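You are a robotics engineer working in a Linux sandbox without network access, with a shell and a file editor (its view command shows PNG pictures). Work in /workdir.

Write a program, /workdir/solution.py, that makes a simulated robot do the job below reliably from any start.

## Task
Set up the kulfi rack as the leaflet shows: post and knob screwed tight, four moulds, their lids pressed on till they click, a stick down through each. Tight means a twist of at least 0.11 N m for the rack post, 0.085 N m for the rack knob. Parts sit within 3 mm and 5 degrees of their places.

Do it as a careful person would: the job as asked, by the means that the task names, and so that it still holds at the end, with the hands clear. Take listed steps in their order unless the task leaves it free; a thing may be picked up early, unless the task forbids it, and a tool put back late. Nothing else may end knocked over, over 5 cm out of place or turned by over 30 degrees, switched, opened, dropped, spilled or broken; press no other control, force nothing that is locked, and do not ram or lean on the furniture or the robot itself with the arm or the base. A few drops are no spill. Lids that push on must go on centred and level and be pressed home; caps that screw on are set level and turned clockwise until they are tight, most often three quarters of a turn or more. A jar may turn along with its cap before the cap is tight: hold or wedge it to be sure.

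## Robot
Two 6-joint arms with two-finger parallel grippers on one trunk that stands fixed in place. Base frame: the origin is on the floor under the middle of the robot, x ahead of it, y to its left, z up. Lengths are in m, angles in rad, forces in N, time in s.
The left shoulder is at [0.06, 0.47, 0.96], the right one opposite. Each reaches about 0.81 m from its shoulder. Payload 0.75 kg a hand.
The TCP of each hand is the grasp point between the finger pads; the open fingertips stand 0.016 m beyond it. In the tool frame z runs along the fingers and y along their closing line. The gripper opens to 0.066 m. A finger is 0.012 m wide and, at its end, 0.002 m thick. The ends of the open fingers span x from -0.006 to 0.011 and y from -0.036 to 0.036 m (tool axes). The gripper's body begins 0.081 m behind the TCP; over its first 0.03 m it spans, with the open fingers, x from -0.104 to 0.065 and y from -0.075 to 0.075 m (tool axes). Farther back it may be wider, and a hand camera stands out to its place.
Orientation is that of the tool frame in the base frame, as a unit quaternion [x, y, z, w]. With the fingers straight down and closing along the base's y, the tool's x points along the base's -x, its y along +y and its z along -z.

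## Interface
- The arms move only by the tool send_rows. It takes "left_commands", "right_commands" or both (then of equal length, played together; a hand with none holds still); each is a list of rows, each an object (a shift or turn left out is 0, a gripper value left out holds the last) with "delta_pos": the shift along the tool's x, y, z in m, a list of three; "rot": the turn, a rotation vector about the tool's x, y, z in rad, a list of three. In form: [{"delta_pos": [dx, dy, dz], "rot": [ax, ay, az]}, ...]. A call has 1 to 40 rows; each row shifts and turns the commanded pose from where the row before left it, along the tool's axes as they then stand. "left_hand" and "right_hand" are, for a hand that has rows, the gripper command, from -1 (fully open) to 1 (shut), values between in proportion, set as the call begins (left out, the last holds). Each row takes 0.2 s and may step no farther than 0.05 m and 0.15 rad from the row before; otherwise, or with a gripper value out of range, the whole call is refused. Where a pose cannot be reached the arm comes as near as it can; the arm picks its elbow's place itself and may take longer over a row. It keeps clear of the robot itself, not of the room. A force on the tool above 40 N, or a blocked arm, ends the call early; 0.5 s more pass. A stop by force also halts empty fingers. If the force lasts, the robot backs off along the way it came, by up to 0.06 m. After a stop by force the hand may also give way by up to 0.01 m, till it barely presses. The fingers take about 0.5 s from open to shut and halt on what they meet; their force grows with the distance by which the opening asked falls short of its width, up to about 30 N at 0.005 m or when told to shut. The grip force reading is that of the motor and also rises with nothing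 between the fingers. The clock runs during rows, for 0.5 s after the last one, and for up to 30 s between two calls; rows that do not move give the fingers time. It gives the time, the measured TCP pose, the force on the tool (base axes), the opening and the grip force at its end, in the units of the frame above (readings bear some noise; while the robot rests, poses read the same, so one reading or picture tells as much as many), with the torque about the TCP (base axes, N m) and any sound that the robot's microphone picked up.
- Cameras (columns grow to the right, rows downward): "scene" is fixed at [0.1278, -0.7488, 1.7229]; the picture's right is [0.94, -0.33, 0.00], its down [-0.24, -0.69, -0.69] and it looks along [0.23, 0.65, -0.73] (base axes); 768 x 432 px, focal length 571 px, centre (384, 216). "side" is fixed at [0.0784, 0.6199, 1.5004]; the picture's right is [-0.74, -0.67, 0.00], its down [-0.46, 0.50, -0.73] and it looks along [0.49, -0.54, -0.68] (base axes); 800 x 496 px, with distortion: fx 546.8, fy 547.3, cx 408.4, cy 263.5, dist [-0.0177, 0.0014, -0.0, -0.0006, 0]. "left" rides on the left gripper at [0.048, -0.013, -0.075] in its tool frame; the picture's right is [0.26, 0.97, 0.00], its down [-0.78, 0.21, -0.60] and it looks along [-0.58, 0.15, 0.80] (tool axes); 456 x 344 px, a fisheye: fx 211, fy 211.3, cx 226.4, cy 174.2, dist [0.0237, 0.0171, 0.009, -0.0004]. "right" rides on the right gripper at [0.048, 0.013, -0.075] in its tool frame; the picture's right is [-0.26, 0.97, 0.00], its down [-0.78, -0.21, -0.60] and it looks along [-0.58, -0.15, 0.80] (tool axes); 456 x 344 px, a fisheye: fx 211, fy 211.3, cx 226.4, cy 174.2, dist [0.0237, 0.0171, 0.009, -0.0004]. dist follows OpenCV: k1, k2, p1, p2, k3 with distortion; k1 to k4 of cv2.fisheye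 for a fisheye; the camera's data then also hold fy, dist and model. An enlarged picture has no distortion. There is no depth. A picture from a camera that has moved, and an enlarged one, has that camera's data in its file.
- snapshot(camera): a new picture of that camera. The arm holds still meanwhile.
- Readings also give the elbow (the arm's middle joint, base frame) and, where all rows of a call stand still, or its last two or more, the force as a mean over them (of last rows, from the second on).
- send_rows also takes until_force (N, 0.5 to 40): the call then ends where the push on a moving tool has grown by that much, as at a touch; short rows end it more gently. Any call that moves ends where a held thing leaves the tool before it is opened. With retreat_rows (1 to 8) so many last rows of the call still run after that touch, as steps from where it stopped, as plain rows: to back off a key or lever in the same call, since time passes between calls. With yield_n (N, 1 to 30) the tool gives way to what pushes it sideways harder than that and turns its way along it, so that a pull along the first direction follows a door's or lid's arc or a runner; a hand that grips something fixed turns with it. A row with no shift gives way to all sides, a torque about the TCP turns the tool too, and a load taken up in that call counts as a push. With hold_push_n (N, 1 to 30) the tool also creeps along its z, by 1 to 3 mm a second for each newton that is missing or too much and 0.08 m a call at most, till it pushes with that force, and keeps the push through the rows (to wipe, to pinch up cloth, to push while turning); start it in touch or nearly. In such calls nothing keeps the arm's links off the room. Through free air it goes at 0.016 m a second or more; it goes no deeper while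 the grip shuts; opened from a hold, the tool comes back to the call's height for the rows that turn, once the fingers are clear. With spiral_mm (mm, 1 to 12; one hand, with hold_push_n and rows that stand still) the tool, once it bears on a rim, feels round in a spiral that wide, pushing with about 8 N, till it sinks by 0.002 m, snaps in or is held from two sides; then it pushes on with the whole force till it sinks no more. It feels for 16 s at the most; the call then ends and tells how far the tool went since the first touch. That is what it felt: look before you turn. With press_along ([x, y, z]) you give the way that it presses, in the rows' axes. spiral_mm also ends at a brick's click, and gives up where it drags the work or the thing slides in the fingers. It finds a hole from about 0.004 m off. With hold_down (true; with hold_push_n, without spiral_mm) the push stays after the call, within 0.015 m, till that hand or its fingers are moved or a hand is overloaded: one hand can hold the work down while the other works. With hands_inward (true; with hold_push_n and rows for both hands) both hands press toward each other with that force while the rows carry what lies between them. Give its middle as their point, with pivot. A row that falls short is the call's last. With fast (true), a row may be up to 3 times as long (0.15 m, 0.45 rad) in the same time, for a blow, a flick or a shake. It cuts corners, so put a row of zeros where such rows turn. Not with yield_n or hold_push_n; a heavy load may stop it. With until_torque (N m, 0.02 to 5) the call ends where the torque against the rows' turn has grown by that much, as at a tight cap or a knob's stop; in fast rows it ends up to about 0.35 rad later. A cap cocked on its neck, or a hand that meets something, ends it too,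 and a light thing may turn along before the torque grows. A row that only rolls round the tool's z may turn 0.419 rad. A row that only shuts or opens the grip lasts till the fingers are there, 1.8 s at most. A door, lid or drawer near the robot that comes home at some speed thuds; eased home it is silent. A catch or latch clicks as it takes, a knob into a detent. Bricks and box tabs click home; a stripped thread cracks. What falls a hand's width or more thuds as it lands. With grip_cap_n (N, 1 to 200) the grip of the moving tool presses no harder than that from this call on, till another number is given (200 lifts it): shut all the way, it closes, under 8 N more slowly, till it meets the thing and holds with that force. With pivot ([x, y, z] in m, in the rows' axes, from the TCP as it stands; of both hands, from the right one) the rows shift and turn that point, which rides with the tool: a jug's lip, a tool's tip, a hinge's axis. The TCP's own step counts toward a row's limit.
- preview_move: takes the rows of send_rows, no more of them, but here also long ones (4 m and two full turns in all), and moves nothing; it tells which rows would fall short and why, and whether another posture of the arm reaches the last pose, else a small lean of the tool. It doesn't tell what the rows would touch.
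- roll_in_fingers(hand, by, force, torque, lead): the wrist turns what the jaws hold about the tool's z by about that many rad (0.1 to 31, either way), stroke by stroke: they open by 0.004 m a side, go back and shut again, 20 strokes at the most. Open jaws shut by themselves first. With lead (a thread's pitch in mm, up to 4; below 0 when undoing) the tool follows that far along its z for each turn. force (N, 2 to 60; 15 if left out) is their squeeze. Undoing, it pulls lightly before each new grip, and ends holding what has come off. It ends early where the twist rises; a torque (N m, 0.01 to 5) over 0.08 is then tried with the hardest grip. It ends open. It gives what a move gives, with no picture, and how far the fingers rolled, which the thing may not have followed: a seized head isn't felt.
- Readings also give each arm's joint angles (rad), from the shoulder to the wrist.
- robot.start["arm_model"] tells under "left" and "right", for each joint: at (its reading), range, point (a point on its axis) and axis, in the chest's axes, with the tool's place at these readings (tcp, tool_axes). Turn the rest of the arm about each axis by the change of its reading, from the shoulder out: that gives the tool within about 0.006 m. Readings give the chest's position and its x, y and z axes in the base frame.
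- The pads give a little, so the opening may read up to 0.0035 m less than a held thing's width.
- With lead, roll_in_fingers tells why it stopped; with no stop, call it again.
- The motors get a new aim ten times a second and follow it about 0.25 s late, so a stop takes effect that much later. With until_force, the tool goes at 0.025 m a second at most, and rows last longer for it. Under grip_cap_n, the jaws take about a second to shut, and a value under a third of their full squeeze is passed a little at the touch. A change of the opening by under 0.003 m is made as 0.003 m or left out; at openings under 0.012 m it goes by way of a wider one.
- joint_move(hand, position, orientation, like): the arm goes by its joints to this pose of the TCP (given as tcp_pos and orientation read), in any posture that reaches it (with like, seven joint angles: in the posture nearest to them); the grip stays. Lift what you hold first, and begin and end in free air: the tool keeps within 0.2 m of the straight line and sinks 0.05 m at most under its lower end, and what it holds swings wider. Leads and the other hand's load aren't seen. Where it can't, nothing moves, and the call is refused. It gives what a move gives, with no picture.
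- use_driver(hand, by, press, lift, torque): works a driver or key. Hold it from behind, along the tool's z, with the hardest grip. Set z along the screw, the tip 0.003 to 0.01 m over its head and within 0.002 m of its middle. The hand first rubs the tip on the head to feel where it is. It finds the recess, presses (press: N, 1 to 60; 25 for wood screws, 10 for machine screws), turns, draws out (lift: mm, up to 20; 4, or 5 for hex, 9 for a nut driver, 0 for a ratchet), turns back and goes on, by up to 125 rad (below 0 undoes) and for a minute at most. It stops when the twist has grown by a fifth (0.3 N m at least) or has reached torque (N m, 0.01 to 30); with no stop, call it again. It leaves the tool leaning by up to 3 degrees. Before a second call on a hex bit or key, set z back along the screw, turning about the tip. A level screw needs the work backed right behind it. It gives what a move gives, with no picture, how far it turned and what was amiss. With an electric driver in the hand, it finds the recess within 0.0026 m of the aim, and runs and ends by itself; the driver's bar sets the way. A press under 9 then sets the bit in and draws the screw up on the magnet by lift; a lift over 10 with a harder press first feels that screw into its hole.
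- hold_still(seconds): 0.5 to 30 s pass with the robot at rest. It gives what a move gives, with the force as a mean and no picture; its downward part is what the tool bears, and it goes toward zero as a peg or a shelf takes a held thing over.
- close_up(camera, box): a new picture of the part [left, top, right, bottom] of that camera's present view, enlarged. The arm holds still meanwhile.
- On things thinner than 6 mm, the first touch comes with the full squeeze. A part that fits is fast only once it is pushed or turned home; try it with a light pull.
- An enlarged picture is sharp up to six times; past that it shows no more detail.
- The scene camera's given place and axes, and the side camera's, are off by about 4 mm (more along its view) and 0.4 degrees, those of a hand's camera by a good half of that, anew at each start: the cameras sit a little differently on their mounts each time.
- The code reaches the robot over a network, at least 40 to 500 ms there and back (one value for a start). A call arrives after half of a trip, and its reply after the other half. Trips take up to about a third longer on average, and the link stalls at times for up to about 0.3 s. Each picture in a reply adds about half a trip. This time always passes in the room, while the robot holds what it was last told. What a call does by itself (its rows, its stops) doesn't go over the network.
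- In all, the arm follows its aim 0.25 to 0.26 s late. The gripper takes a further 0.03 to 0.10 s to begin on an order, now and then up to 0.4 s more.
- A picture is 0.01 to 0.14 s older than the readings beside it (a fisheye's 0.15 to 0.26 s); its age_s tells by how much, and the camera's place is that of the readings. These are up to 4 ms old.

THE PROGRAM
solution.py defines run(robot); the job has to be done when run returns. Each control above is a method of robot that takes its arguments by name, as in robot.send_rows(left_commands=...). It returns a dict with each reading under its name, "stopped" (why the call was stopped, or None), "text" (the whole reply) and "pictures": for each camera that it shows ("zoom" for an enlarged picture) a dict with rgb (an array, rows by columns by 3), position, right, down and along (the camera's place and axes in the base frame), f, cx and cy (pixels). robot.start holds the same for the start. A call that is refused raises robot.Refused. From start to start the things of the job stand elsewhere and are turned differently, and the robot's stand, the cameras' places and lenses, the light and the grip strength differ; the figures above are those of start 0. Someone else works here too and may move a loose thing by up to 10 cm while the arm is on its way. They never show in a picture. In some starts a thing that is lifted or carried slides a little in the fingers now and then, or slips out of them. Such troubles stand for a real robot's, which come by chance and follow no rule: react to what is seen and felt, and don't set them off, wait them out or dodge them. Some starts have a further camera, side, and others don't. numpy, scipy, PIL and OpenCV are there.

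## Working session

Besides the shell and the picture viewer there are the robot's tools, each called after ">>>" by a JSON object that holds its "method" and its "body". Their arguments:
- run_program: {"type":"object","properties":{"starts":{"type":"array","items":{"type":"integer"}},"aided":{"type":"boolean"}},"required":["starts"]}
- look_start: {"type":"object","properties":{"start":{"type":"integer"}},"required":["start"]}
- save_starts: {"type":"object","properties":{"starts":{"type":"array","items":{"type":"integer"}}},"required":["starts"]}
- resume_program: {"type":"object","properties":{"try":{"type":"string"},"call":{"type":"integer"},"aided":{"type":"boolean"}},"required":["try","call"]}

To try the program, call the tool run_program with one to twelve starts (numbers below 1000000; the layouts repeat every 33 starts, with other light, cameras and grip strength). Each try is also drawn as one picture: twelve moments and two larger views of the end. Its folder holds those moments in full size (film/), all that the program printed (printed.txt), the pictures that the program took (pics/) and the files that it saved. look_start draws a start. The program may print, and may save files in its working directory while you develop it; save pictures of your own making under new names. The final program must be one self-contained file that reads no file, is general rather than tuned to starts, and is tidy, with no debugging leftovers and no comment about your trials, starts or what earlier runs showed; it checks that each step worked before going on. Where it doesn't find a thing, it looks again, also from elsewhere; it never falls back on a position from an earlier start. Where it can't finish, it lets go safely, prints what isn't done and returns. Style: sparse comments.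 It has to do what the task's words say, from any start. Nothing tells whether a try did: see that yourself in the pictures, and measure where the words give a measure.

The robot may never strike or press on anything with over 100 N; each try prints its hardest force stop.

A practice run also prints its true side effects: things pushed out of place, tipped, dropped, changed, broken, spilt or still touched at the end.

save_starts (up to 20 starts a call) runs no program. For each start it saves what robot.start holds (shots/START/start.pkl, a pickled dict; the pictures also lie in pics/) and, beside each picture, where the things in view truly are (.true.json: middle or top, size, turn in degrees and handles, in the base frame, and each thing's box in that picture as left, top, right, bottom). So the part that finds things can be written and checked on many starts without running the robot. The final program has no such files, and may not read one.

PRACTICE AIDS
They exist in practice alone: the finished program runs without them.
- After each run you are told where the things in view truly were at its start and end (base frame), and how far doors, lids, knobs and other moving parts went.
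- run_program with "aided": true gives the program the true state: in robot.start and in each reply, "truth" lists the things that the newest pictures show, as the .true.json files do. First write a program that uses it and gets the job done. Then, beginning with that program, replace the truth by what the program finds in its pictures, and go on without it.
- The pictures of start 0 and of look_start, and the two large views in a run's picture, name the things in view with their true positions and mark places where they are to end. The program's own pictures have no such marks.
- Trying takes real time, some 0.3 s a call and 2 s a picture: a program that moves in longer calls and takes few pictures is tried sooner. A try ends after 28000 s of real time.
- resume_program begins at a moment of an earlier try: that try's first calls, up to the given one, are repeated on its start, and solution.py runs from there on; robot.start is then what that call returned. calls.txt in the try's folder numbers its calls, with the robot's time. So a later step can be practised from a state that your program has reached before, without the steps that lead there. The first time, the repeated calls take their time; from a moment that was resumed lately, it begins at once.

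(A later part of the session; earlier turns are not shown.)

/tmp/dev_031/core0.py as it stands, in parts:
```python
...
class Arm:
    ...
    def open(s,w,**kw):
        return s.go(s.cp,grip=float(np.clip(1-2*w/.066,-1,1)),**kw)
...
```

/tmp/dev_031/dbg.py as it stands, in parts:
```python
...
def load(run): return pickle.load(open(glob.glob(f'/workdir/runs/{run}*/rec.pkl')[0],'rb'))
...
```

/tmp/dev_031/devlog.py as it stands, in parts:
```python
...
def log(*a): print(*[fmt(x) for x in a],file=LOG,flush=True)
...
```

```bash
cd /workdir; sed -n '485,730p;932,1180p' dev/job.py
```

```text
    def grounded(self, part, pose):
        """The hand's pose; fingertips that come down to what the part lies on are set to just touch it."""
        grip = part.pose @ (Z * part.height)
        floor = grip[2] - cast([self.board, self.table, self.rack], grip + Z * .01, -Z[None])[0][0] + .01
        tips = pose @ [(x, y * (part.opening / 2 + .002), .016) for x in (-.0014, .0084) for y in (-1, 1)]
        over = tips[:, 2].min() - floor
        return pose.shifted(-Z * (over + .0012)) if over < .003 else pose

    def holds(self, arm, parts):
        """The part that is easiest to take, and the ways to do so as (cost, pose of the hand in the part's frame)."""
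        def best(part, tilts, limit=np.inf):
            room = self.room([part], [self.rack] * (part.hole is not None or int(part.pose.p[2] > BOARD_TOP + .08)))
            poses = [part.pose @ grasp for tilt in tilts for grasp in part.grasps(tilt)]
            if not part.upright:
                poses = [self.grounded(part, pose) for pose in poses if pose.z[2] < 0]
                poses = [pose for pose in poses if (pose.inv @ part.pose @ (Z * part.height))[2] < .0145]
            aslant = lambda pose: abs(pose.z @ part.pose.z + 1) * 1.5
            return room.best(arm, poses, part.opening, (0, .02, .05), aslant, limit)

        part, limit = parts[0], np.inf
        for other in parts if parts[1:] else ():
            cost = best(other, other.approaches(), limit)[1]
            if cost < limit:
                part, limit = other, cost
        found = [best(part, [tilt], limit + 6) for tilt in part.approaches()]
        return part, sorted(((cost, part.pose.inv @ pose) for pose, cost in found if pose), key=lambda pair: pair[0])

    def berth(self, arm, part, grasp, seat, under=(), limit=np.inf):
        """The best pose of the hand for letting the part go at a seat, or else on the bench, and its cost."""
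        drops, lifts = part.drops if under else (0, .005), np.linspace(0, part.entry + .03, 3)
        poses = [seat.shifted(Z * drop) @ turn @ grasp for drop in drops for turn in turns(15)]
        rise = lambda pose: 50 * (pose @ grasp.inv.p - seat.p)[2]
        return self.room([part], under).best(arm, poses, part.opening - .006, lifts, rise, limit)

    def pick(self, arm, part, grasp):
        def at(height):
            return (part.pose @ grasp if part.upright else self.grounded(part, part.pose @ grasp)).lifted(height)

        def check(share):
            if share < .25 or np.abs(before.twist_to(part.pose) * [10, 10, 10, 1, 1, 0]).max() > .15:
                part.lost = share < .4 or part.doubt is FALLEN
                self.decoys += [part.at(before)] * (part.doubt is FALLEN)
                raise Trouble(f'the {part.name} is not where it was')

        before = part.pose
        self.go(arm, at(.05), part.opening, [at(0)])
        share = self.look(arm, {part: part.doubt + flat(.002)}).seen(part)
        if isinstance(part, Lid) and part.doubt is not FALLEN and part.pose.p[2] < BOARD_TOP + .02:
            share = self.refine(part, [(pose, flat(.002)) for pose in part.stances(self.board.pose)], [self.sight])
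        self.review()
        check(share)
        arm.move(at(.02))
        check(self.look(arm, {part: part.doubt / 2}).seen(part))
        arm.move(at(.005))
        arm.settle(at(0), .0012, .0015)
        log('at grasp', at(0).twist_to(arm.pose) * 1000)  #D
        if np.linalg.norm(arm.pose.p - at(0).p) < .005:
            arm.grip(0)
        if not arm.holds(part):
            arm.shunned.append(arm.pose)
            self.decoys += [part.at(part.pose)] * (part.doubt is FALLEN)
            part.lose()
            raise Trouble(f'the fingers missed the {part.name}')
        arm.part, part.cov, part.origin, part.doubt = part, loose(.001, .01) ** 2, part.pose, type(part).doubt
        part.ride(arm.tool)
        arm.clear, part.hole = arm.pose.p[2] + max(.06, (part.hole is not None) * part.entry + .02), None
        arm.move(arm.pose.shifted(Z * (arm.clear - arm.pose.p[2])), step=.006)
        hook(self, arm)  #D
        self.measure(arm, slide=.002, pivot=.05)

    def slipping(self, arm, pose, slide, pivot):
        """The spread of the held part at a pose: it may slide between the pads and pivot about their closing line."""
        return pivoting(arm.pose.R * [1, .5, 1] * slide, arm.pose.R * [.6, 1, .6] * pivot, pose.z * arm.part.height)

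    def measure(self, arm, anchors=None, point=None, slide=.0005, pivot=.004):
        """Finds the held part, which may have slid and pivoted; given a point, the other hand looks there too."""
        part, before = arm.part, arm.part.local
        A = self.slipping(arm, part.pose, slide, pivot)
        fit = self.look(arm, {part: np.linalg.cholesky(part.cov + A @ A.T)}, anchors)
        if fit.belies(part, .5):
            fitted, grip = part.local, before @ (Z * part.height)
            poses = [arm.pose @ Pose(grip, about(1, a)) @ Pose(-grip) @ before
                     for a in sorted(np.arange(-1.5, 1.6, .25), key=abs)]
            trials = [(pose, self.slipping(arm, pose, .004, .12)) for pose in poses]
            share = self.refine(part, trials, [self.sight], .62)
            if share > max(fit.seen(part) + .05, .35):
                fit = self.look(arm, {part: self.slipping(arm, part.pose, .0015, .025)}, anchors)
            else:
                part.local = fitted
        depth = np.r_[unit(part.pose.p - fit.camera.pose.p), 0, 0, 0] * .002
        part.cov = fit.covariance(part) + np.outer(depth, depth) + loose(.0003, .003) ** 2
        if part.local.z @ before.z < np.cos(.2):
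            raise Trouble(f'the {part.name} has turned in the fingers')
        if point is not None:
            self.cross_check(arm, anchors, point)
        return fit

    def cross_check(self, arm, anchors, point):
        """Finds the held part near a point with the other hand's camera, searching wider if need be."""
        part, watcher = arm.part, self.other(arm)
        fit = self.look(watcher, {part: np.linalg.cholesky(part.cov)}, anchors, (point, .035))
        if fit.belies(part, .42):
            fitted = part.local
            share = self.refine(part, [(part.pose, self.slipping(arm, part.pose, .003, .04))], [self.sight])
            if share > fit.seen(part) + .1:
                fit = self.look(watcher, {part: self.slipping(arm, part.pose, .003, .01)}, anchors, (point, .035))
            else:
                part.local = fitted
        part.cov = fit.covariance(part)

    def aim(self, arm, foot):
        """The hand's pose with the held part's foot at a point, righting the part if it leans."""
        part = arm.part
        if (part.carried @ part.local.z)[2] < np.cos(.025):
            part.carried = swing(part.carried @ part.local.z, Z) @ part.carried
        return Pose(foot - part.carried @ (part.local @ part.foot), part.carried)

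    def let_go(self, arm, carrier, pose, opening=None):
        part, arm.part = arm.part, None
        part.ride(carrier)
        part.pose = pose
        arm.grip(opening or part.opening - .006)
        arm.move(arm.pose.lifted(.04), step=.006)
        arm.clear = 0

    def put_down(self, arm, place):
        """Sets the held part on the bench."""
        part = arm.part
        place = (self.berth(arm, part, part.local.inv, place)[0] or place @ part.local.inv) @ part.local
        at = lambda height: place.shifted(Z * height) @ part.local.inv
        self.go(arm, at(.05), then=[at(0)])
        self.measure(arm, slide=.002, pivot=.05)
        self.review()
        arm.move(at(.04), at(.005))
        arm.move(at(-.001), step=.002, free=False)
        self.let_go(arm, None, place)
        part.lost = True
        self.look(arm)
        if part.upright:
            self.locate(part, [self.sight])

    def watch_over(self, arm, mouth, at, under):
        """Sets the other hand where it sees a mouth, aslant to this hand's own view; tells whether it could."""
        part, watcher = arm.part, self.other(arm)
        poses = (arm.pose, at.shifted(Z * part.entry), at)[:2 + isinstance(part, Stick)]
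        own = unit(mouth - poses[1] @ arm.mount.p)
        points = mouth + np.vstack([ring(z, .014)[0][::14] for z in (-.004, .004)] + [Z * .01, Z * .02])
        aslant = lambda pose: (beyond(abs(unit(mouth - pose @ watcher.mount.p) @ own), .55, .15)
                               + beyond(np.linalg.norm(mouth - pose.p), .15, .08))
        keep = [body for pose in poses for body in arm.bodies(pose, part.opening)]
        if not self.watch(watcher, points, (50, 65), (.14, .2), [part] + under, keep, aslant):
            return False
        watcher.mistrust(.0012)
        self.look(watcher, only=under, focus=(mouth, .05))
        return True

    def hover(self, arm, seat, under, within, watched=True):
        """Brings the held part's foot just over a seat; returns its mouth, and the point the other hand watches."""
        part = arm.part
        mouth = seat @ (part.foot + Z * part.entry)
        off, above = lambda: apart(part.pose @ part.foot, mouth), lambda: (part.pose @ part.foot - mouth)[2]
        at = self.berth(arm, part, part.local.inv, seat, under)[0]
        if not at:
            raise Trouble(f'no room for the hand with the {part.name}')
        part.carried, part.drop = at.R, (at @ part.local).p[2] - seat.p[2]
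        self.go(arm, self.aim(arm, mouth + Z * .035 + (mouth - self.rack.pose.p) * [.3, .3, 0]), then=[at])
        if self.measure(arm, slide=.002, pivot=.05).belies(self.rack, .4):
            before = self.rack.pose
            self.check_rack(self.look(arm, {self.rack: flat(.005, .06)}))
            if np.linalg.norm(before @ [.05, .05, 0] - self.rack.pose @ [.05, .05, 0]) > .003:
                raise Trouble('the rack has shifted')
        point = mouth if watched and self.watch_over(arm, mouth, at, under) else None
        for height in .018, .012, .008, .005:
            if above() > height + .001 or height > .01:
                arm.move(self.aim(arm, mouth + Z * height))
                self.measure(arm, under, point)
                log('over', (part.pose @ part.foot - mouth) * 1000, part.pose.z)  #D
            if height < .015 and off() < within and part.pose.z[2] > np.cos(.035):
                break
        for heights in [.003] * int(above() > .005), [.013, .008, .003], [.013, .008, .003]:
            for height in heights:
                arm.move(self.aim(arm, mouth + Z * height))
                log('over', (part.pose @ part.foot - mouth) * 1000, part.pose.z)  #D
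            if off() < within + .0012:
                break
        return mouth, point

    def enter(self, arm, mouth, depth, under, point):
        """Lowers the held part's foot that deep into a mouth, bit by bit, feeling round for it if need be."""
        part, full = arm.part, depth + .002
        sunk = lambda: (mouth - part.pose @ part.foot)[2]
        for shifts in [], [.0012 * turn.R[0] for turn in turns(45, 361)]:
            for push in .005, .004, .005, .007:
                low = full if sunk() > .003 else min(sunk() + push, full)
                arm.move(*[self.aim(arm, mouth - Z * low + shift) for shift in shifts + [0]], step=.001, free=False)
                log('  dip', low * 1000, (part.pose @ part.foot - mouth) * 1000)  #D
                shifts = []
                if low == full and sunk() > .55 * depth:
                    break
            self.measure(arm, under, point, .001, .02)
            log('enter', (part.pose @ part.foot - mouth) * 1000, part.pose.z)  #D
            off = apart(part.pose @ part.foot, mouth)
            if sunk() > .55 * depth and off < (.006 if sunk() > .012 else .0025):
                return
            if off > .004:
                break
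        for each in self.arms:
            each.shunned.append(each.pose)
        raise Trouble(f'the {part.name} did not go in')

    def straddle(self, part):
        """Sets the open right hand upright round the post or the knob."""
        arm = self.right
        R = pointing(bearing(arm.shoulder, part.pose.p), 0)
        at = lambda height: Pose(part.pose @ [0, 0, part.height + part.depth + height], R)
        if np.linalg.norm(arm.pose.p - at(.045).p) > .012:
            self.go(arm, at(.045), part.opening, [at(0) @ turn for turn in turns(60)])
        self.check_rack(self.look(arm, {self.rack: flat(.003, .03)}))
        self.review()
        if self.in_way(self.rack.pose.p, .004):
            raise Trouble('something lies too near the rack')
        arm.move(at(.02), opening=part.opening)
        self.look(arm)
        arm.move(at(.005))
        arm.settle(at(0), .0008)

    @contextmanager
    def dragging(self, arm):
        """Lets the rack's pose follow the hand that grips it."""
        held = arm.pose.inv @ Pose([*self.rack.pose.p[:2], arm.pose.p[2]], self.rack.pose.R)
        try:
            yield
        finally:
            pose = arm.pose @ held
            self.rack.pose = Pose([*pose.p[:2], BOARD_TOP], swing(pose.z, Z) @ pose.R)

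    def leave_rack(self, doubt):
        """Lifts the open right hand, and finds the rack, whose turn is known only to within doubt."""
        arm = self.right
        arm.roll(-arm.angles[5])
        arm.move(arm.pose.shifted(Z * .045), step=.006)
        self.look(arm, only=[self.board, self.blocks] + self.unused(Mould))
        trials = [(self.rack.pose @ Pose(R=about(2, a)), flat(.004, .08)) for a in np.arange(-doubt, doubt + .01, .2)]
        self.refine(self.rack, trials, [self.sight])
        self.check_rack(self.look(arm, {self.rack: flat(.002, .02)}))

    def below(self, kind, hole):
        """What a part of that kind is put on."""
        parts = [part for part in self.parts if part.hole == hole and part.carrier is self.rack]
        return {Knob: parts, Stick: [part for part in parts if isinstance(part, Lid)]}.get(kind) or parts + [self.rack]

    def fetch(self, kind):
        """Takes a part of that kind in hand, turning the rack first if need be; returns the arm and the hole."""
        self.set_right()
        if any(arm.part and not isinstance(arm.part, kind) for arm in self.arms):
            self.put_aside([], self.spot)
            self.set_right()
        self.uncover(self.unused(kind), 3 if kind is Lid else 10)
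        for may_turn in kind not in (Post, Knob) and not self.right.part, False, False:
            self.set_right()
            holes = self.open_holes(kind)
            hands = self.choices([part for part in self.unused(kind) if part.hole] or self.unused(kind))
            if not hands:
                if may_turn:
                    self.spot = self.choose_spot(self.unused(kind))
                    self.spin(30, .15)
                for part in self.unused(kind):
                    part.lost = part.doubt is FALLEN
                raise Trouble(f'no way to take a {kind.__name__.lower()}')
            easiest = min(hands, key=lambda hand: hand[2][0][0])
            ways = []
            for (arm, part, holds), hole in product(hands, holes):
                seat, under = self.seat(kind, hole), self.below(kind, hole)
                way = (easiest[2][0][0] + 3 if may_turn else np.inf,)
                for cost, grasp in holds:
                    if cost < way[0]:
                        cost += self.berth(arm, part, grasp, seat, under, way[0] - cost)[1]
                        way = (cost, arm, part, grasp, hole) if cost < way[0] else way
                ways += [way] * (len(way) > 1)
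            log('plan', kind.__name__, easiest[0].name, easiest[2][0][0], [(round(float(w[0]), 1), w[1].name[0]) for w in ways])  #D
            if ways:
                far = lambda way: apart(self.seat(kind, way[4]).p, way[1].shoulder)
                _, arm, part, grasp, hole = min(ways, key=lambda way: way[0] - 30 * far(way) * may_turn)
                if not arm.part:
                    self.pick(arm, part, grasp)
                return arm, hole
            if not may_turn or kind is Lid and easiest[2][0][0] > 1 and len(easiest[2]) < 5:
                self.put_aside([easiest[1]], self.spot)
            else:
                self.offer(easiest[0], holes)
        raise Trouble(f'no way to bring a {kind.__name__.lower()} to its place')

    def offer(self, arm, holes):
        """Turns the rack till these holes face the arm."""
        def aside(turn):
            at = self.rack.pose
            angles = [bearing(at.p, at @ [*hole, 0]) - turn - bearing(at.p, arm.shoulder) for hole in holes]
            return sorted(abs((a + 180) % 360 - 180) for a in angles)[:2][-1] + turn / 50

        self.spin(min(range(15, 266, 5), key=aside))

    def spin(self, degrees, slide=.005):
        """Turns the rack by its knob, always the way that tightens, and slides it up to so far toward the work spot."""
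        angle, knob, hand = np.radians(degrees), self.parts[1], self.right
        back = lambda: unit((self.spot - self.rack.pose.p) * [1, 1, 0]) * min(apart(self.spot, self.rack.pose.p), slide)
        log('## spin', degrees, back() * 1000)  #D
        if not self.left.part:
            self.make_room(self.rack.pose.p + back(), .006)
        self.straddle(knob)
        hand.roll(-angle / 2 - hand.angles[5])
        hand.grip(0)
        raised, way = hand.pose.shifted(Z * .007), back()
        with self.dragging(hand):
            hand.move(raised, raised.shifted(way), free=False)
            hand.roll(angle, .15)
        hand.grip(knob.opening)
        self.leave_rack(.2)

    def release(self, arm, hole, watched, height=0.):
        """Lets the held part go at its seat, or that far above it, and looks whether it sits there."""
        part, arm.part.hole = arm.part, hole
        seat = lambda: self.seat(type(part), hole).shifted(Z * height)
        self.let_go(arm, self.rack, seat())
        free = {self.rack: flat(.001, .01), part: np.diag([.001, .001, .003, .03, .03, .001])}
        focus = seat() @ (part.foot + Z * (part.entry + .01)), .06
        fit = self.look(self.other(arm) if watched else arm, free, focus=focus)
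        off, share = seat().inv @ part.pose, fit.seen(part)
        log('left at', off, share)  #D
        if not isinstance(part, Lid) and (share < .2 or abs(off.p[2]) > .004 or off.z[2] < np.cos(.12)):
            part.lose()
            raise Trouble(f'the {part.name} does not sit right')
        part.pose = seat()

    def set_on(self, kind):
        """Stands the post or the knob on its stud."""
        arm, hole = self.fetch(kind)
        part, under = arm.part, self.below(kind, hole)
        mouth, point = self.hover(arm, self.seat(kind, hole), under, .0008)
        self.enter(arm, mouth, part.catch, under, point)
        part.turned = 0
        self.release(arm, hole, point is not None, kind.entry - kind.catch)

    def screw(self, part):
        """Turns the post or the knob down, till it is so tight that the rack turns along under the hand's push."""
        arm = self.right
        self.search()
        if apart(self.rack.pose.p, self.spot) > .04:
            self.bring_rack()
        if part.carrier is not self.rack:
            self.set_on(type(part))
        self.make_room(self.rack.pose.p, .006)
        self.straddle(part)
        arm.roll(-2.4 - arm.angles[5])
        tight = False
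        while not tight and part.turned < part.thread + 14:
            for i, angle in enumerate([4.8] if part.turned + 6 < part.thread else [1.2] * 4):
                part.turned += arm.roll(angle, .4, .00016, .0015 * (i == 0), None if i else 0)
                log('  turned', part.turned, arm.twist, arm.opening * 1000)  #D
                if not arm.holds(part):
                    part.lose()
                    raise Trouble(f'the {part.name} is not on its stud')
                if arm.twist > .13:
                    twist = arm.twist if arm.twist > .28 else self.tighten(arm)
                    tight = twist > .21
                    break
            arm.send([arm.aim @ Pose(-Z * .0015)] * (1 + 4 * tight), part.opening if tight else None)
            if not tight:
                arm.roll(-2.4 - arm.angles[5], opening=part.opening - .008)
        part.local = Pose(Z * (part.level + (part.entry - part.catch) * (part.turned < .7 * part.thread)))
        self.leave_rack(.8)
        if not tight or part.turned < .7 * part.thread:
            part.turned = 0
            raise Trouble(f'the {part.name} did not screw down')
        print(f'{part.name}: tight at {twist:.2f} N m')

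    def tighten(self, arm):
        """Pushes harder, which holds the rack better, till the twist is well over what is asked; returns the twist."""
        pushed = 0
        for push in 0, .003, .003, .004:
            if arm.angles[5] < 2.65:
                arm.roll(.25, .1, press=push)
                pushed += push
                log('  twist', arm.twist)  #D
                if not .09 <= arm.twist <= .21:
                    break
        twist = arm.twist
        arm.send([arm.aim @ Pose(-Z * pushed)])
        return twist

    def put_mould(self):
        arm, hole = self.fetch(Mould)
        part, seat = arm.part, self.seat(Mould, hole)
        mouth = self.hover(arm, seat, [self.rack], .004, False)[0]
        for depth in .016, .045:
            arm.move(self.aim(arm, mouth - Z * depth), free=False)
            self.measure(arm, [self.rack], None, .001, .02)
            if (part.pose @ part.foot)[2] > mouth[2] - depth + .01:
                raise Trouble('the mould did not go in')
        arm.move(self.aim(arm, seat @ part.foot + Z * part.drop), step=.003, free=False)
        log('foot', part.drop, (part.pose.p - seat.p) * 1000, part.pose.z)  #D
        self.release(arm, hole, False)

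    def put_lid(self):
        arm, hole = self.fetch(Lid)
        seat, under = self.seat(Lid, hole), self.below(Lid, hole)
        mouth, point = self.hover(arm, seat, under, .001)
        arm.clicked = False
        try:
            self.enter(arm, mouth, .006, under, point)
            self.press_home(arm, self.aim(arm, seat.p))
        except Trouble:
            if not arm.clicked:
                raise
            arm.sync()
            arm.move(self.aim(arm, seat.p), free=False)
        self.release(arm, hole, point is not None)

    def press_home(self, arm, pose):
        """Presses harder and harder till there is a click, then a little more, and eases off."""
        for newtons in 12, 22, 27, 32, 36:
            arm.press(pose, newtons)
            if arm.clicked:
                log('snap', newtons, (arm.pose.p - pose.p) * 1000)  #D
                arm.press(pose, newtons + 3)
                arm.press(arm.pose, -1.5)
                return
        raise Trouble('the lid did not click')

    def put_stick(self):
        arm, hole = self.fetch(Stick)
        part, seat, under = arm.part, self.seat(Stick, hole), self.below(Stick, hole)
        mouth, point = self.hover(arm, seat, under, .0012)
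        self.enter(arm, mouth, .012, under, point)
        arm.move(self.aim(arm, seat.p + Z * .008), free=False)
        for beyond_seat in .003, .008, .014:
            arm.move(self.aim(arm, seat.p - Z * beyond_seat), step=.002, free=False)
            log('foot', (part.pose.p - seat.p) * 1000, part.pose.z)  #D
            if part.pose.p[2] < seat.p[2] + .0015:
                break
        if part.pose.p[2] > seat.p[2] + .006:
            raise Trouble('the stick did not go down')
        self.release(arm, hole, point is not None)

    def fill(self, kind, count):
        """Sees to it that so many parts of a kind are in the rack."""
        self.search()
        if len(self.placed(kind)) < count:
            {Mould: self.put_mould, Lid: self.put_lid, Stick: self.put_stick}[kind]()

    def recover(self):
        """Brings the hands back into free air, with what they still hold."""
        for arm in self.arms:
            arm.sync()
            if arm.part and not arm.holds(arm.part):
                arm.part.lose()
                arm.part = None
            if not arm.part and arm.squeeze > 5:
                arm.grip(min(arm.opening + .02, WIDEST))
            if arm.pose.p[2] < arm.clear - .005:
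                arm.move(arm.pose.shifted(Z * (arm.clear - arm.pose.p[2])), step=.005, free=False)

    def attempt(self, name, step, tries=10):
        """Tries a step again and again, saying what goes wrong; tells whether it worked."""
        for _ in range(tries):
            try:
                self.recover()
                step()
                return True
            except Exception as trouble:
                print(f'{name}: {trouble}')
                log('TROUBLE', trouble, *[traceback.format_exc()] * (not isinstance(trouble, Trouble)))  #D
        return False

    def stand_down(self):
        for arm in self.arms:
            if arm.part:
                self.put_down(arm, arm.part.origin)
        for arm in self.arms:
            self.park(arm)

    def run(self):
        post, knob = self.parts[:2]
        steps = [('finding the parts', self.survey), ('bringing the rack within reach', self.bring_rack),
                 ('post', partial(self.screw, post)), ('knob', partial(self.screw, knob))]
        steps += [(f'{kind.__name__.lower()} {n}', partial(self.fill, kind, n))
                  for kind in (Mould, Lid, Stick) for n in range(1, 5)]
        while steps and self.attempt(*steps[0]):
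            steps.pop(0)
            mark(self, steps[0][0] if steps else 'all')  #D
        self.attempt('clearing the hands', self.stand_down, 4)
        print('Not done: ' + ', '.join(name for name, _ in steps) if steps else 'The kulfi rack is set up.')


def run(robot):
    Job(robot).run()
```

```bash
cd /workdir; cat dev/mdl.py; grep -h "^foot" runs/031_*/log.txt runs/027_*/log.txt | awk '{print}' | sed 's/[][]//g' | awk '{printf "%s,%s,%s  ", $2,$3,$4} END{print ""}'
```

```text
def turned(stuff, *steps):
    """A lathed part from (z0, z1, r0[, r1]) in millimetres."""
    return [Cone(stuff, *np.array(step) / 1000) for step in steps]


BOARD_TOP, BOARD_HALF = .742, np.array([.18, .43])
PLATE = .0967
HOLES = [(i * .038, j * .038) for i in (-1, 1) for j in (-1, 1)]
RACK = ([box(STEEL, (-.072, .072), (-.072, .072), (PLATE - .0025, PLATE), holes=HOLES, bore=.0214),
         box(STEEL, (-.072, .072), (-.072, .072), (0, .005)), Cone(STEEL, PLATE, .105, .0025)]
        + [Cone(STEEL, .005, PLATE - .0025, .003, at=(i * .0665, j * .0665)) for i in (-1, 1) for j in (-1, 1)])
# the room that the rack takes up with post, knob and moulds, however it is turned
TOWER = turned(STEEL, (0, 112, 85), (112, 227, 18))
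POST = turned(STEEL, (0, 70.3, 6.55), (70.3, 73, 9, 11.2), (73, 97.5, 11.2), (97.5, 100, 11.2, 9.8), (100, 108.5, 2.5))
KNOB = turned(BLACK, (0, 15, 9.9), (15, 25.5, 18), (25.5, 28.5, 18, 11), (28.5, 30, 11, 3))
MOULD = turned(STEEL, (-82.8, 0, 8.1, 20.8), (0, 2.9, 26), (2.9, 14.4, 21.9))
LID = turned(PINK, (0, 9.8, 25.3), (9.8, 14, 24.9), (14, 22.3, 7.3))
STICK = turned(BAMBOO, (0, 135, 2.5))
BOARD = [box(GREEN, (-.18, .18), (-.43, .43), (-.012, 0))]
BLOCKS = [box(WOOD, (-.131, -.099), (.184, .216), (0, .03)), box(WOOD, (.095, .125), (-.3025, -.1625), (0, .04))]
CRADLES = [box(WOOD, (u - .0045, u + .0045), (v - w, v + w), (0, h))
           for v in .15 + .075 * np.arange(4) for u, w, h in ((-.003, .019, .026), (.0455, .024, .019))]
# how the parts sit in the board's blocks and cradles
STORES = dict(post=[Pose([-.115, .2, 0])], mould=[Pose([.0515, .15 + .075 * i, .033], swing(Z, X)) for i in range(4)],
              stick=[Pose([.11, -.18 - .035 * i, 0]) for i in range(4)])
TABLE = [box(WOOD, (-.2, .42), (-.85, .47), (-.04, -.012))]
BACKDROP = [Hull(OTHER, [(x, y, z) for x, z in ((.222, -.012), (.365, .255), (.42, .255), (.42, -.012))
                         for y in (-.13, .5)]),
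            Cone(OTHER, -.012, .21, .135, at=(.335, -.53)), box(OTHER, (.42, .5), (-1, 1), (-.1, 1))]
STAND = [box(BLACK, (-.25, .183), (-.61, .61), (.78, .84))]


def loft(sections, side=1, out=0):
    """A black solid through the sections (z, x0, x1, y0, y1), in millimetres."""
    return Hull(BLACK, [(x / 1000, side * (y + out) / 1000, z / 1000)
                        for z, x0, x1, *ys in sections for x in (x0, x1) for y in ys])


@lru_cache(None)
def jaws(millimetres):
    return [loft(sections, side, millimetres / 2) for sections in (TIPS, KNUCKLES) for side in (-1, 1)]


def fingers(opening):
    return jaws(round(opening * 4000) / 4)


TIPS = (16.03, -1.35, 8.43, .06, 2.11), (-20, -14.12, 15.81, 3.54, 17.57)
KNUCKLES = (-19, -15, 17, 3, 19), (-40, -23, 27, 5, 27), (-56, -29, 29, 6, 28), (-80, -29, 29, 6, 28)
PALM = [((-75, -22, 18, -75, 75), (-108, -33, 28, -75, 75)), ((-85, -38, 15, -22, 22), (-140, -38, 25, -22, 22)),
        ((-93, -112, -62, -23, 23), (-135, -112, -30, -23, 23)), ((-72, 45, 67, 2, 24), (-100, 25, 67, 2, 24)),
        ((-135, -40, 40, -40, 40), (-230, -40, 40, -40, 40))]
LINK = turned(BLACK, (0, 300, 35))
0.02,-0.9,-0.3  0.004,-0.22,-0.5  0.012,-2.4,1.3  0.012,-0.1,1  0.57,-1.11,-0.75  3.22,3.67,2.16  5.11,5.68,2.29  6.9,7.4,2.4  0.7,5.41,5.84  0.5,7.3,5.7  -0.8,9.7,4.4  1.71,4.1,0.32  0.02,-0.1,1.8  0.004,-0.29,0.37  0.004,0.91,0.54  0.004,-0.39,0.93  1.31,3.22,0.48  3.15,2.27,2.39  4.19,3.03,1.77  4.69,3.75,0.05  2.72,0.8,0.12  1.88,0.67,1.48  0.004,0.21,0.62  0.012,0,0.8  0.004,1.39,0.63  0.012,0.9,1  4.48,3.51,1.6  3.43,5.2,0.77  0.05,2.23,0.42  1.44,2.38,1.1  2.39,2.99,2.68  3.5,4.44,0.48  0.02,-0.9,-1.7  0.004,-1.3,-0.39  0.004,-1.08,-0.59  0.004,-1.63,0.61  0.452,0.445,0.879  0.63,5.25,2.57  0,6.58,1.82  0.4,9.1,1.9  -1.39,5.22,1.09  0.8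,1.33,1.58  3.15,2.29,1.13  0.02,-0.5,0.1  0.03,-1.2,-0.2  0.03,-0.6,-0.9  0.03,0.8,2.4  -1.8,-2.77,2.17  -1.48,-5.39,1.71  -1.04,-6.94,1.6  1.87,3.51,1.07  1.22,0.47,0.73  2.79,2.23,0.16  0.004,1.43,1.8  0.004,-1.88,-0.05  0.004,-0.11,1.21  0.012,-1.2,-0.2  -0.71,1.61,-0.43  1.85,3.2,0.5  0.72,1.32,-0.15  -0.31,1.69,0.84  0.02,-0.9,0  0.03,1.3,0.8  0.012,-2.3,-1  0.02,-2.5,0.7  -1.63,-0.07,-0.11  2.82,4.22,1  1.15,1.43,0.11  3.31,1.12,-0.49  0.02,-1.1,-1.4  0.012,0.1,0.1  0.02,-0.4,0.2  0.02,0.2,-0.2  0.227,0.191,0.082  0.97,1.34,0.02  0.31,1.48,0.06  1.78,0.48,0.28  0.02,-1.4,-0.3  0.004,1.97,0.82  0.004,-0.35,0.03  0.012,2,1.1  2,1.06,-0.65  3.5,1.24,0.91  2.82,2.2,2.21  3.63,5.5,1.46  1.75,1.33,-0.14  0.004,-0.74,-0.38  0.004,0.27,-1.18  0.012,1,-0.2  0.004,2.23,0.62  2.63,3.05,2.96  3.07,6.88,1.95  3.7,7.2,1.9  2.88,1.84,1.02  0.94,1.76,1.53  1.14,2.5,-1.19  2.03,2.01,0.55  0.004,-0.05,-1.2  0.012,-0.1,1.1  0.012,-1.4,-0.6  0.03,-1.2,-1  0.51,0.36,-1.34  4.58,6.63,2.48  5.9,8.2,2.5  7.7,9.2,2.5  2.61,2.88,-0.89  1.24,-1.5,0.75  0.02,-1.3,-1.8  0.004,0.62,1.6  0.004,-1.87,1.06  0.004,-2.76,0.18  2.41,-0.07,0  -1.24,2.57,-0.32  0.05,2.82,-0.02  1.97,2.46,0.17  0.004,0.48,-0.41  0.004,0.78,1.27  0.004,-0.8,0.41  0.012,1.6,-0.1  2.64,4.46,1.73  3.12,5.94,1.66  4.9,8,0.7  1.6,0.76,-0.03  2.78,1.86,0.27  2.94,1.82,0.62  0.004,-0.8,1.07  0.012,-0.6,-2.6  0.012,-1.4,-0.2  0.02,-0.4,0.2  1.73,2.4,0.56  3.2,1.12,-3.88  0,9.2,2.6  1,10.1,1.3  1.63,6.29,1.13  0.004,-1.46,-0.53  0.02,0,-0.9  0.02,1.1,1.1  0.02,-1.8,0.5  2.31,3.18,1.38  2.06,1.5,0.69  1.3,0.28,-0.15  2.32,0.94,0.92  0.004,1.33,0.67  0.004,-0.1,-0.48  0.012,-1.5,-0.5  0.03,2.4,-0.3  1.06,-1.22,2.35  0.91,-2.18,-0.86  0.26,1.16,-1.54  1.28,3.35,0.34  1.9,1.78,0.46  0.004,1.21,0.96  0.004,0.19,0.83  0.012,-1.1,0.7  0.02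,1.5,1.7  2.01,2.61,-0.37  1.54,1.73,1.52  1.92,3.67,0.81  2.79,3.24,3.2  4.02,4.19,1.58  6,5.46,-0.4  3.75,4.23,3.09  8.1,6.7,3  9.6,8.2,2.5  0.004,-1.25,0.62  0.012,-1,1.1  0.02,-0.7,-0.1  0.012,-0.9,0.9  2.23,0.55,0.14  2.94,-0.38,1.03  -0.73,1.65,0.45  2,-0.28,-0.99  0.004,0.45,1.52  0.004,-1.05,-0.82  0.012,1.7,2.1  0.02,-1.7,0.5  2.35,2.63,1.23  0.34,3.07,1.8  1.88,4.81,1.04  -0.33,2.48,0.22  1.63,4.62,0.73  0.02,-0.4,0.3  0.012,-0.8,0.5  0.012,-0.5,0.8  0.012,-1.3,0.6  -0.25,0.96,-1.24  -0.03,1.62,-0.89  1.07,2.44,-0.09  3.52,1.35,1.6  4.95,2.39,-0.4  0.012,-1,-0.1  0.03,1.1,0.7  0.004,1.75,1.35  0.004,-2.31,2.35  1.67,2.96,-0.16  2.1,1.57,1.82  2.23,2.9,1.34  2.12,2.27,-0.36  0.37,4.38,-0.58  0.004,-0.56,1.27  0.03,1.5,0.2  0.004,2.24,1.12  0.004,-0.82,1.75  2.56,0.37,0.18  3.44,0.81,-0.3  2.43,-0.2,0.28  2.79,1.6,1.72  5.42,1.86,0.63  0.02,-0.4,2.2  0.004,-0.61,1.83  0.03,1.3,-0.6  0.004,-1.56,0.1  3.22,1.36,0.4  3.28,2.59,2.91  3.63,4.13,2.8  4.47,5.11,2.51  3.2,7.5,0.2  5.74,3.02,2.52  6.7,6.17,1.76  7.9,7.9,-1  0.004,-1.32,1.39  0.004,1.65,1.46  0.004,-0.2,1.5  0.012,-1.1,0.2  -0.77,1.17,-1.16  0.631,0.879,-0.546  -0.41,2.33,-0.1  1.26,0.04,-0.53  
```

```bash
cd /workdir; ls runs/031_start1098 | head -20; ls runs/031_start1098/film; cat runs/031_start1098/printed.txt | head -20; grep -n "pop" runs/031_start1098/calls.txt; ls runs/031_start1098/*.json runs/031_start1098/*.txt
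```

```text
calls.txt
film
film.png
log.txt
pics
printed.txt
rec.pkl
solution.py
00_0s.png
01_45s.png
02_98s.png
03_150s.png
04_207s.png
05_289s.png
06_456s.png
07_633s.png
08_790s.png
09_923s.png
10_1138s.png
11_1281s.png
post: tight at 0.36 N m
knob: tight at 0.27 N m
lid 4: a lid has moved
lid 4: the lid did not go in
The kulfi rack is set up.
runs/031_start1098/calls.txt
runs/031_start1098/log.txt
runs/031_start1098/printed.txtls: cannot access 'runs/031_start1098/*.json': No such file or directory
```

```bash
cd /workdir; cat dev/m.py; python3 dev/m.py 3 456 031_start1098:220,221,222 031_start1130:196,197,198
```

```text
# m.py out cols width run:idx ...
import sys,pickle,glob,cv2,numpy as np
sys.path.insert(0,'/workdir/dev'); from mont import mont
cols,w=int(sys.argv[1]),int(sys.argv[2]); ims=[];lab=[];C={}
for a in sys.argv[3:]:
    run,idx=a.split(':'); D=C.setdefault(run,None) or pickle.load(open(glob.glob(f'/workdir/runs/{run}/rec.pkl')[0],'rb')); C[run]=D
    for i in idx.split(','):
        o=i.endswith('o'); i=int(i.rstrip('o')); r=D['rec'][i]; im=cv2.imdecode(r['pic']['rgb'],1); k=w/im.shape[1]; im=cv2.resize(im,None,fx=k,fy=k,interpolation=cv2.INTER_CUBIC)
        if o:
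            for u,q in zip((r['uv']+.5)*k-.5,r['w']): cv2.circle(im,(int(u[0]*16),int(u[1]*16)),10,(255,0,0) if q>.5 else (0,0,255),-1,cv2.LINE_AA,4)
        ims.append(im); lab.append(f'{run[9:]}:{i}')
mont(ims,cols,w,'/tmp/a.png',lab)
```

View /tmp/a.png

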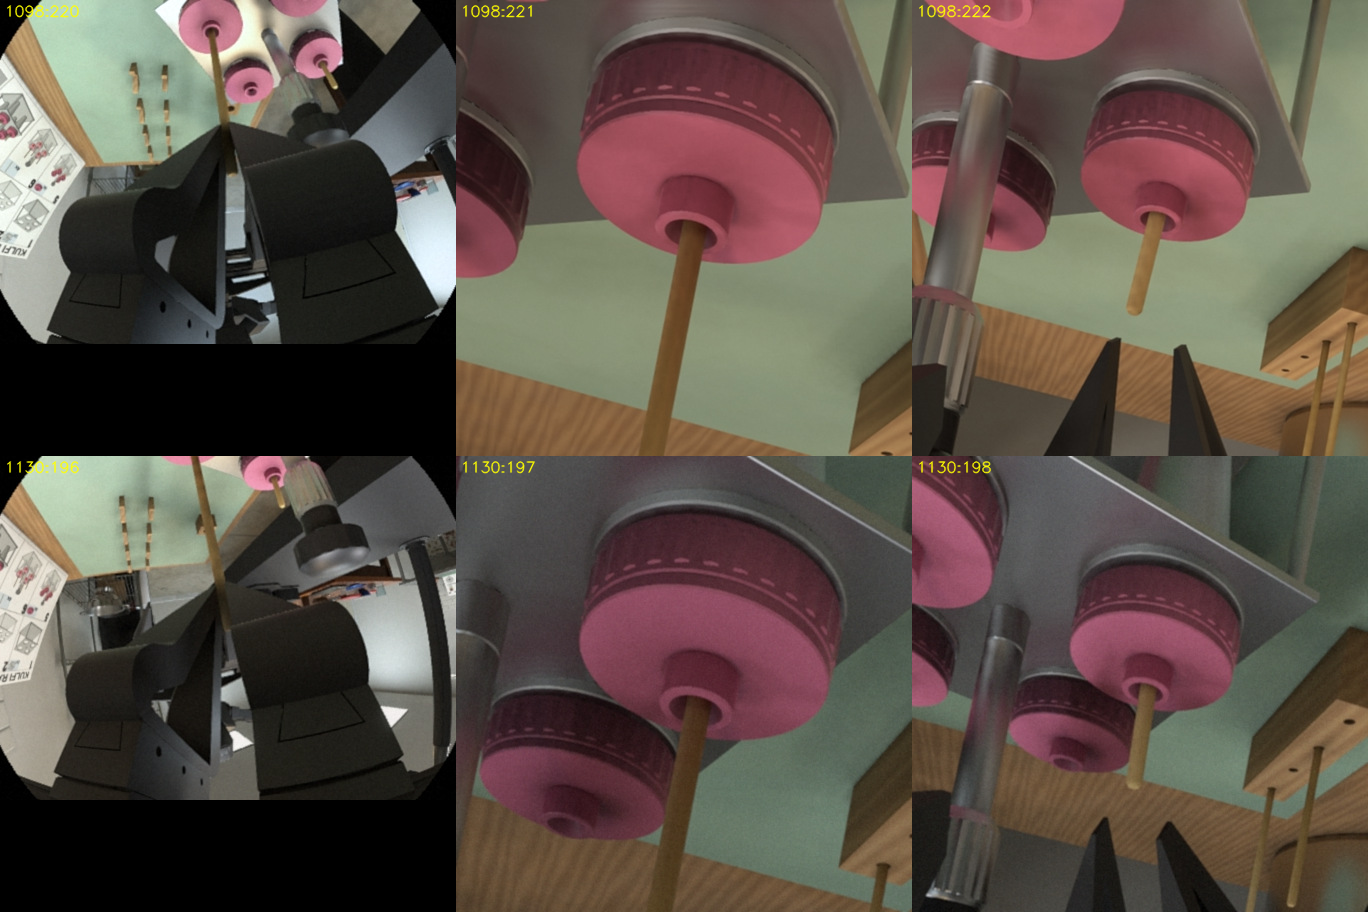

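```bash
cd /workdir; cat dev/devlog.py; diff <(sed -n '/def put_stick/,/def fill/p' /tmp/dev_027/job.py) <(sed -n '/def put_stick/,/def fill/p' dev/job.py); sed -n '1,3p;$p' runs/031_start1098/calls.txt | cut -c1-200; grep -E "^ *(5[0-9][0-9]) " runs/031_start1098/calls.txt | head -3 | cut -c1-200
```

```text
import pickle, time, traceback
LOG=open('log.txt','w'); REC=[]; FR=[]; NOW=[0]; TRUTH={}
def fmt(x):
    if isinstance(x,Pose): return f'<{np.round(x.p*1000,1).tolist()} z{np.round(x.z,3).tolist()}>'.replace(', ',' ')
    if isinstance(x,np.ndarray): return '['+' '.join(f'{v:.4g}' for v in np.round(x.ravel(),3 if abs(x).max()<1.01 else 2 if abs(x).max()<7 else 1)+0)+']'
    if isinstance(x,(float,np.floating)): return f'{x:.3g}'
    if isinstance(x,(tuple,list)): return '('+' '.join(fmt(v) for v in x)+')'
    return str(x)
def log(*a): print(*[fmt(x) for x in a],file=LOG,flush=True)
def trace(A,aim,what,*a):
    r=A.reply; e=aim.twist_to(A.read); NOW[0]=r['time_s']
    extra=[l for l in r['text'].split('\n') if not l.startswith(('stops so far','left_','right_','chest','time_s','left joints','right joints'))]
    log(' .',round(r['time_s']),A.name[0],what,*[x for x in a if x],(A.pose.p*1000).round(1),'lag',(e[:3]*1000).round(),'F',A.force.round(),'Tz',r[A.name+'_wrist_torque'][2],'op',round(A.opening*1e4)/10,round(A.squeeze),*extra)
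def record(A,pic,box,reply,cam=None):
    pic=dict(pic); pic['rgb']=cv2.imencode('.jpg',np.ascontiguousarray(pic['rgb'][...,::-1]),[1,93,cv2.IMWRITE_JPEG_SAMPLING_FACTOR,0x111111])[1]
    REC.append(dict(pic=pic,cam=cam or A.name,zoom=box,arm=A.name,op=A.opening,hand=(A.pose.p,A.pose.R),eye=(A.camera()[0].p,A.camera()[0].R),truth=reply.get('truth'),t=NOW[0]))
def sighted(A,f,before,free):
    t=before.twist_to(f.camera.pose); o=f.outlines[0]
    REC[-1].update(eye=(f.camera.pose.p,f.camera.pose.R),uv=o.uv.astype(np.float32),w=f.weight.astype(np.float32),bodies=[(b.name,b.pose.p,b.pose.R) for b in f.bodies],before=(before.p,before.R))
    log('pic',len(REC)-1,A.name[0],'zoom' if REC[-1]['zoom'] else '',(t[:3]*1000).round(1),np.degrees(t[3:]).round(1),len(f.weight),round(float(f.weight.mean()),2) if len(f.weight) else 0,*[(b.name,b.pose,int((f.owner==f.bodies.index(b)).sum()),round(float(f.seen(b)),2)) for b in free])
def friction(A,free,start,goal):
    q=A.angles; FR.append(dict(arm=A.name,q=q,load=A.loads(q),lag=A.joints(A.aim)[0]-q,side=A.side.copy(),free=free,moved=q-start,miss=A.chain(goal)[0].p-A.read.p,slack=A.slack.copy()))
STOP=None
def mark(J,name):
    log('##',name,'t',round(NOW[0]),'cpu',round(time.process_time()))
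    if name==STOP: raise Trouble('stop')
def run(robot):
    try: Job(robot).run()
    except Exception: log(traceback.format_exc()); print('CRASH',traceback.format_exc()[-150:])
    finally:
        mark(None,'end'); pickle.dump(dict(rec=REC,start=robot.start,fr=FR),open('rec.pkl','wb'))
def hook(J,arm): pass
1 0.9 s joint_move
2 1.9 s joint_move
3 6.8 s send_rows
685 1281.0 s send_rows
500 965.6 s close_up
501 970.1 s send_rows
502 972.2 s send_rows
```

```bash
cd /workdir; cat > dev/pops.py <<'E'
import sys,glob,re,pickle,numpy as np
rows=[]
for d in sorted(sum((glob.glob(f'runs/{r}_start*') for r in sys.argv[1:]),[])):
    try: L=open(d+'/log.txt').read().split('\n'); D=pickle.load(open(d+'/rec.pkl','rb'))
    except Exception: continue
    for i,l in enumerate(L):
        if 'open 0.019' in l and L[i-1].startswith('foot'):
            vec=lambda s,k=0:np.array(re.findall(r'\[([^\]]*)\]',s)[k].split(),float)
            j=i
            while not (L[j].startswith('pic') and 'stick' in L[j]): j-=1
            js=[k for k in (j,j-1) if L[k].startswith('pic')]
            arm=l.split()[2]
            own=[k for k in js if L[k].split()[2]==arm][0]
            r=D['rec'][int(L[own].split()[1])]; p,R=r['hand']
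            sp,sR=[(b[1],b[2]) for b in D['rec'][int(L[j].split()[1])]['bodies'] if b[0]=='stick' and np.linalg.norm(b[1]+.12*b[2][:,2]-p)<.03][0]
            tips=np.array([p+R@[x,0,.016] for x in (-.00135,.0084)]); low=(tips[:,2].min()-sp[2])*1000
            f=vec(L[i-1]); a,b=vec(L[i-2]),vec(L[i]); 
            rows.append((low+f[2]+b[2]-a[2]-104.5,d[5:],arm,round(np.degrees(np.arccos(-R[2,2]))),round(low,1),f,(b-a).round(1),vec(L[i-2],2),'POP'*('pop' in l)))
rows.sort(key=lambda r:r[0])
print(len(rows))
for r in rows[:22]+[r for r in rows[22:] if r[-1]]: print(round(r[0],1),*r[1:])
print(np.percentile([r[0] for r in rows],[10,25,50,75,90]))
E
python3 dev/pops.py 027 029 031
```

```text
120
-7.8 027_start995 r 8 111.2 [ 7.9  7.9 -1. ] [ -2.4  -0.9 -13.5] [-3. -6. 22.] 
-7.1 031_start1097 r 49 109.0 [0.4 9.1 1.9] [  2.   -3.3 -13.5] [-4. -6. 18.] 
-6.8 031_start1098 l 49 110.3 [-1.04 -6.94  1.6 ] [  0.8   2.3 -14.2] [-7.  8. 13.] 
-6.8 027_start1001 r 31 111.1 [4.9 8.  0.7] [ -1.   -2.8 -14.1] [ 0. -3. 19.] 
-5.7 031_start1109 r 52 111.2 [3.7 7.2 1.9] [  0.2  -1.2 -14.3] [-3. -6. 19.] 
-5.6 027_start1012 r 19 111.4 [ 6.    5.46 -0.4 ] [ -2.2  -0.3 -12.1] [-2. -2. 20.] 
-5.2 029_start1043 r 49 107.5 [1.4 9.5 5.3] [ -1.2  -2.  -13.5] [ 7. -1. 19.] 
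-4.0 031_start1112 r 52 114.4 [7.7 9.2 2.5] [ -1.1  -3.3 -16.4] [-6. -5. 19.] 
-3.3 027_start1008 r 35 109.7 [ 1.  10.1  1.3] [ 0.8 -2.3 -9.8] [-8. -6. 16.] 
-3.1 027_start1012 r 20 111.4 [9.6 8.2 2.5] [ -2.9  -2.4 -12.5] [-3. -4. 20.] 
-2.4 029_start1043 r 9 110.1 [3.26 1.8  1.36] [-1.4  0.2 -9.4] [ 0. -1. 15.] 
-2.4 029_start1046 r 37 110.9 [1.77 1.98 1.72] [  1.5  -0.6 -10.5] [-8. -9. 16.] 
-1.6 027_start1012 r 28 110.3 [1.92 3.67 0.81] [ 1.2 -1.1 -8.2] [ 4. -1. 17.] 
-0.6 031_start1091 r 48 106.4 [-0.8  9.7  4.4] [ 3.7 -0.7 -6.9] [-1. -4. 20.] 
-0.1 031_start1104 r 20 112.1 [3.63 5.5  1.46] [-1.  -0.3 -9.2] [-2. -4. 15.] 
0.5 029_start1046 r 9 109.4 [3.56 1.47 0.68] [-1.1 -0.7 -5.1] [ 4.  6. 16.] 
0.9 031_start1109 r 8 113.6 [ 1.14  2.5  -1.19] [ 0.7  0.  -7.1] [ 1. -1. 19.] 
1.1 031_start1097 r 10 112.1 [3.15 2.29 1.13] [-0.9  1.  -7.6] [-2. -5. 17.] 
1.5 029_start1027 r 51 109.6 [-0.54  3.44  0.45] [ 0.  -0.1 -4.1] [1. 0. 9.] 
1.6 027_start1015 r 34 110.0 [1.88 4.81 1.04] [-0.3  0.2 -5. ] [-2. -1. 15.] 
1.8 031_start1099 r 48 111.0 [1.85 3.2  0.5 ] [ 1.1 -1.1 -5.2] [-3.  1. 10.] 
2.5 031_start1130 r 9 111.2 [ 0.05  2.82 -0.02] [ 0.2 -1.2 -4.2] [ 3.  3. 16.] 
3.0 031_start1098 r 29 111.3 [1.87 3.51 1.07] [-0.6  0.7 -4.9] [ 3. -2. 14.] POP
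5.9 031_start1130 r 51 113.7 [-1.24  2.57 -0.32] [ 1.3 -0.1 -3. ] [ 0. -1.  9.] POP
[-1.64844333  3.25444686  5.87440504  7.77643622  9.64435802]
```

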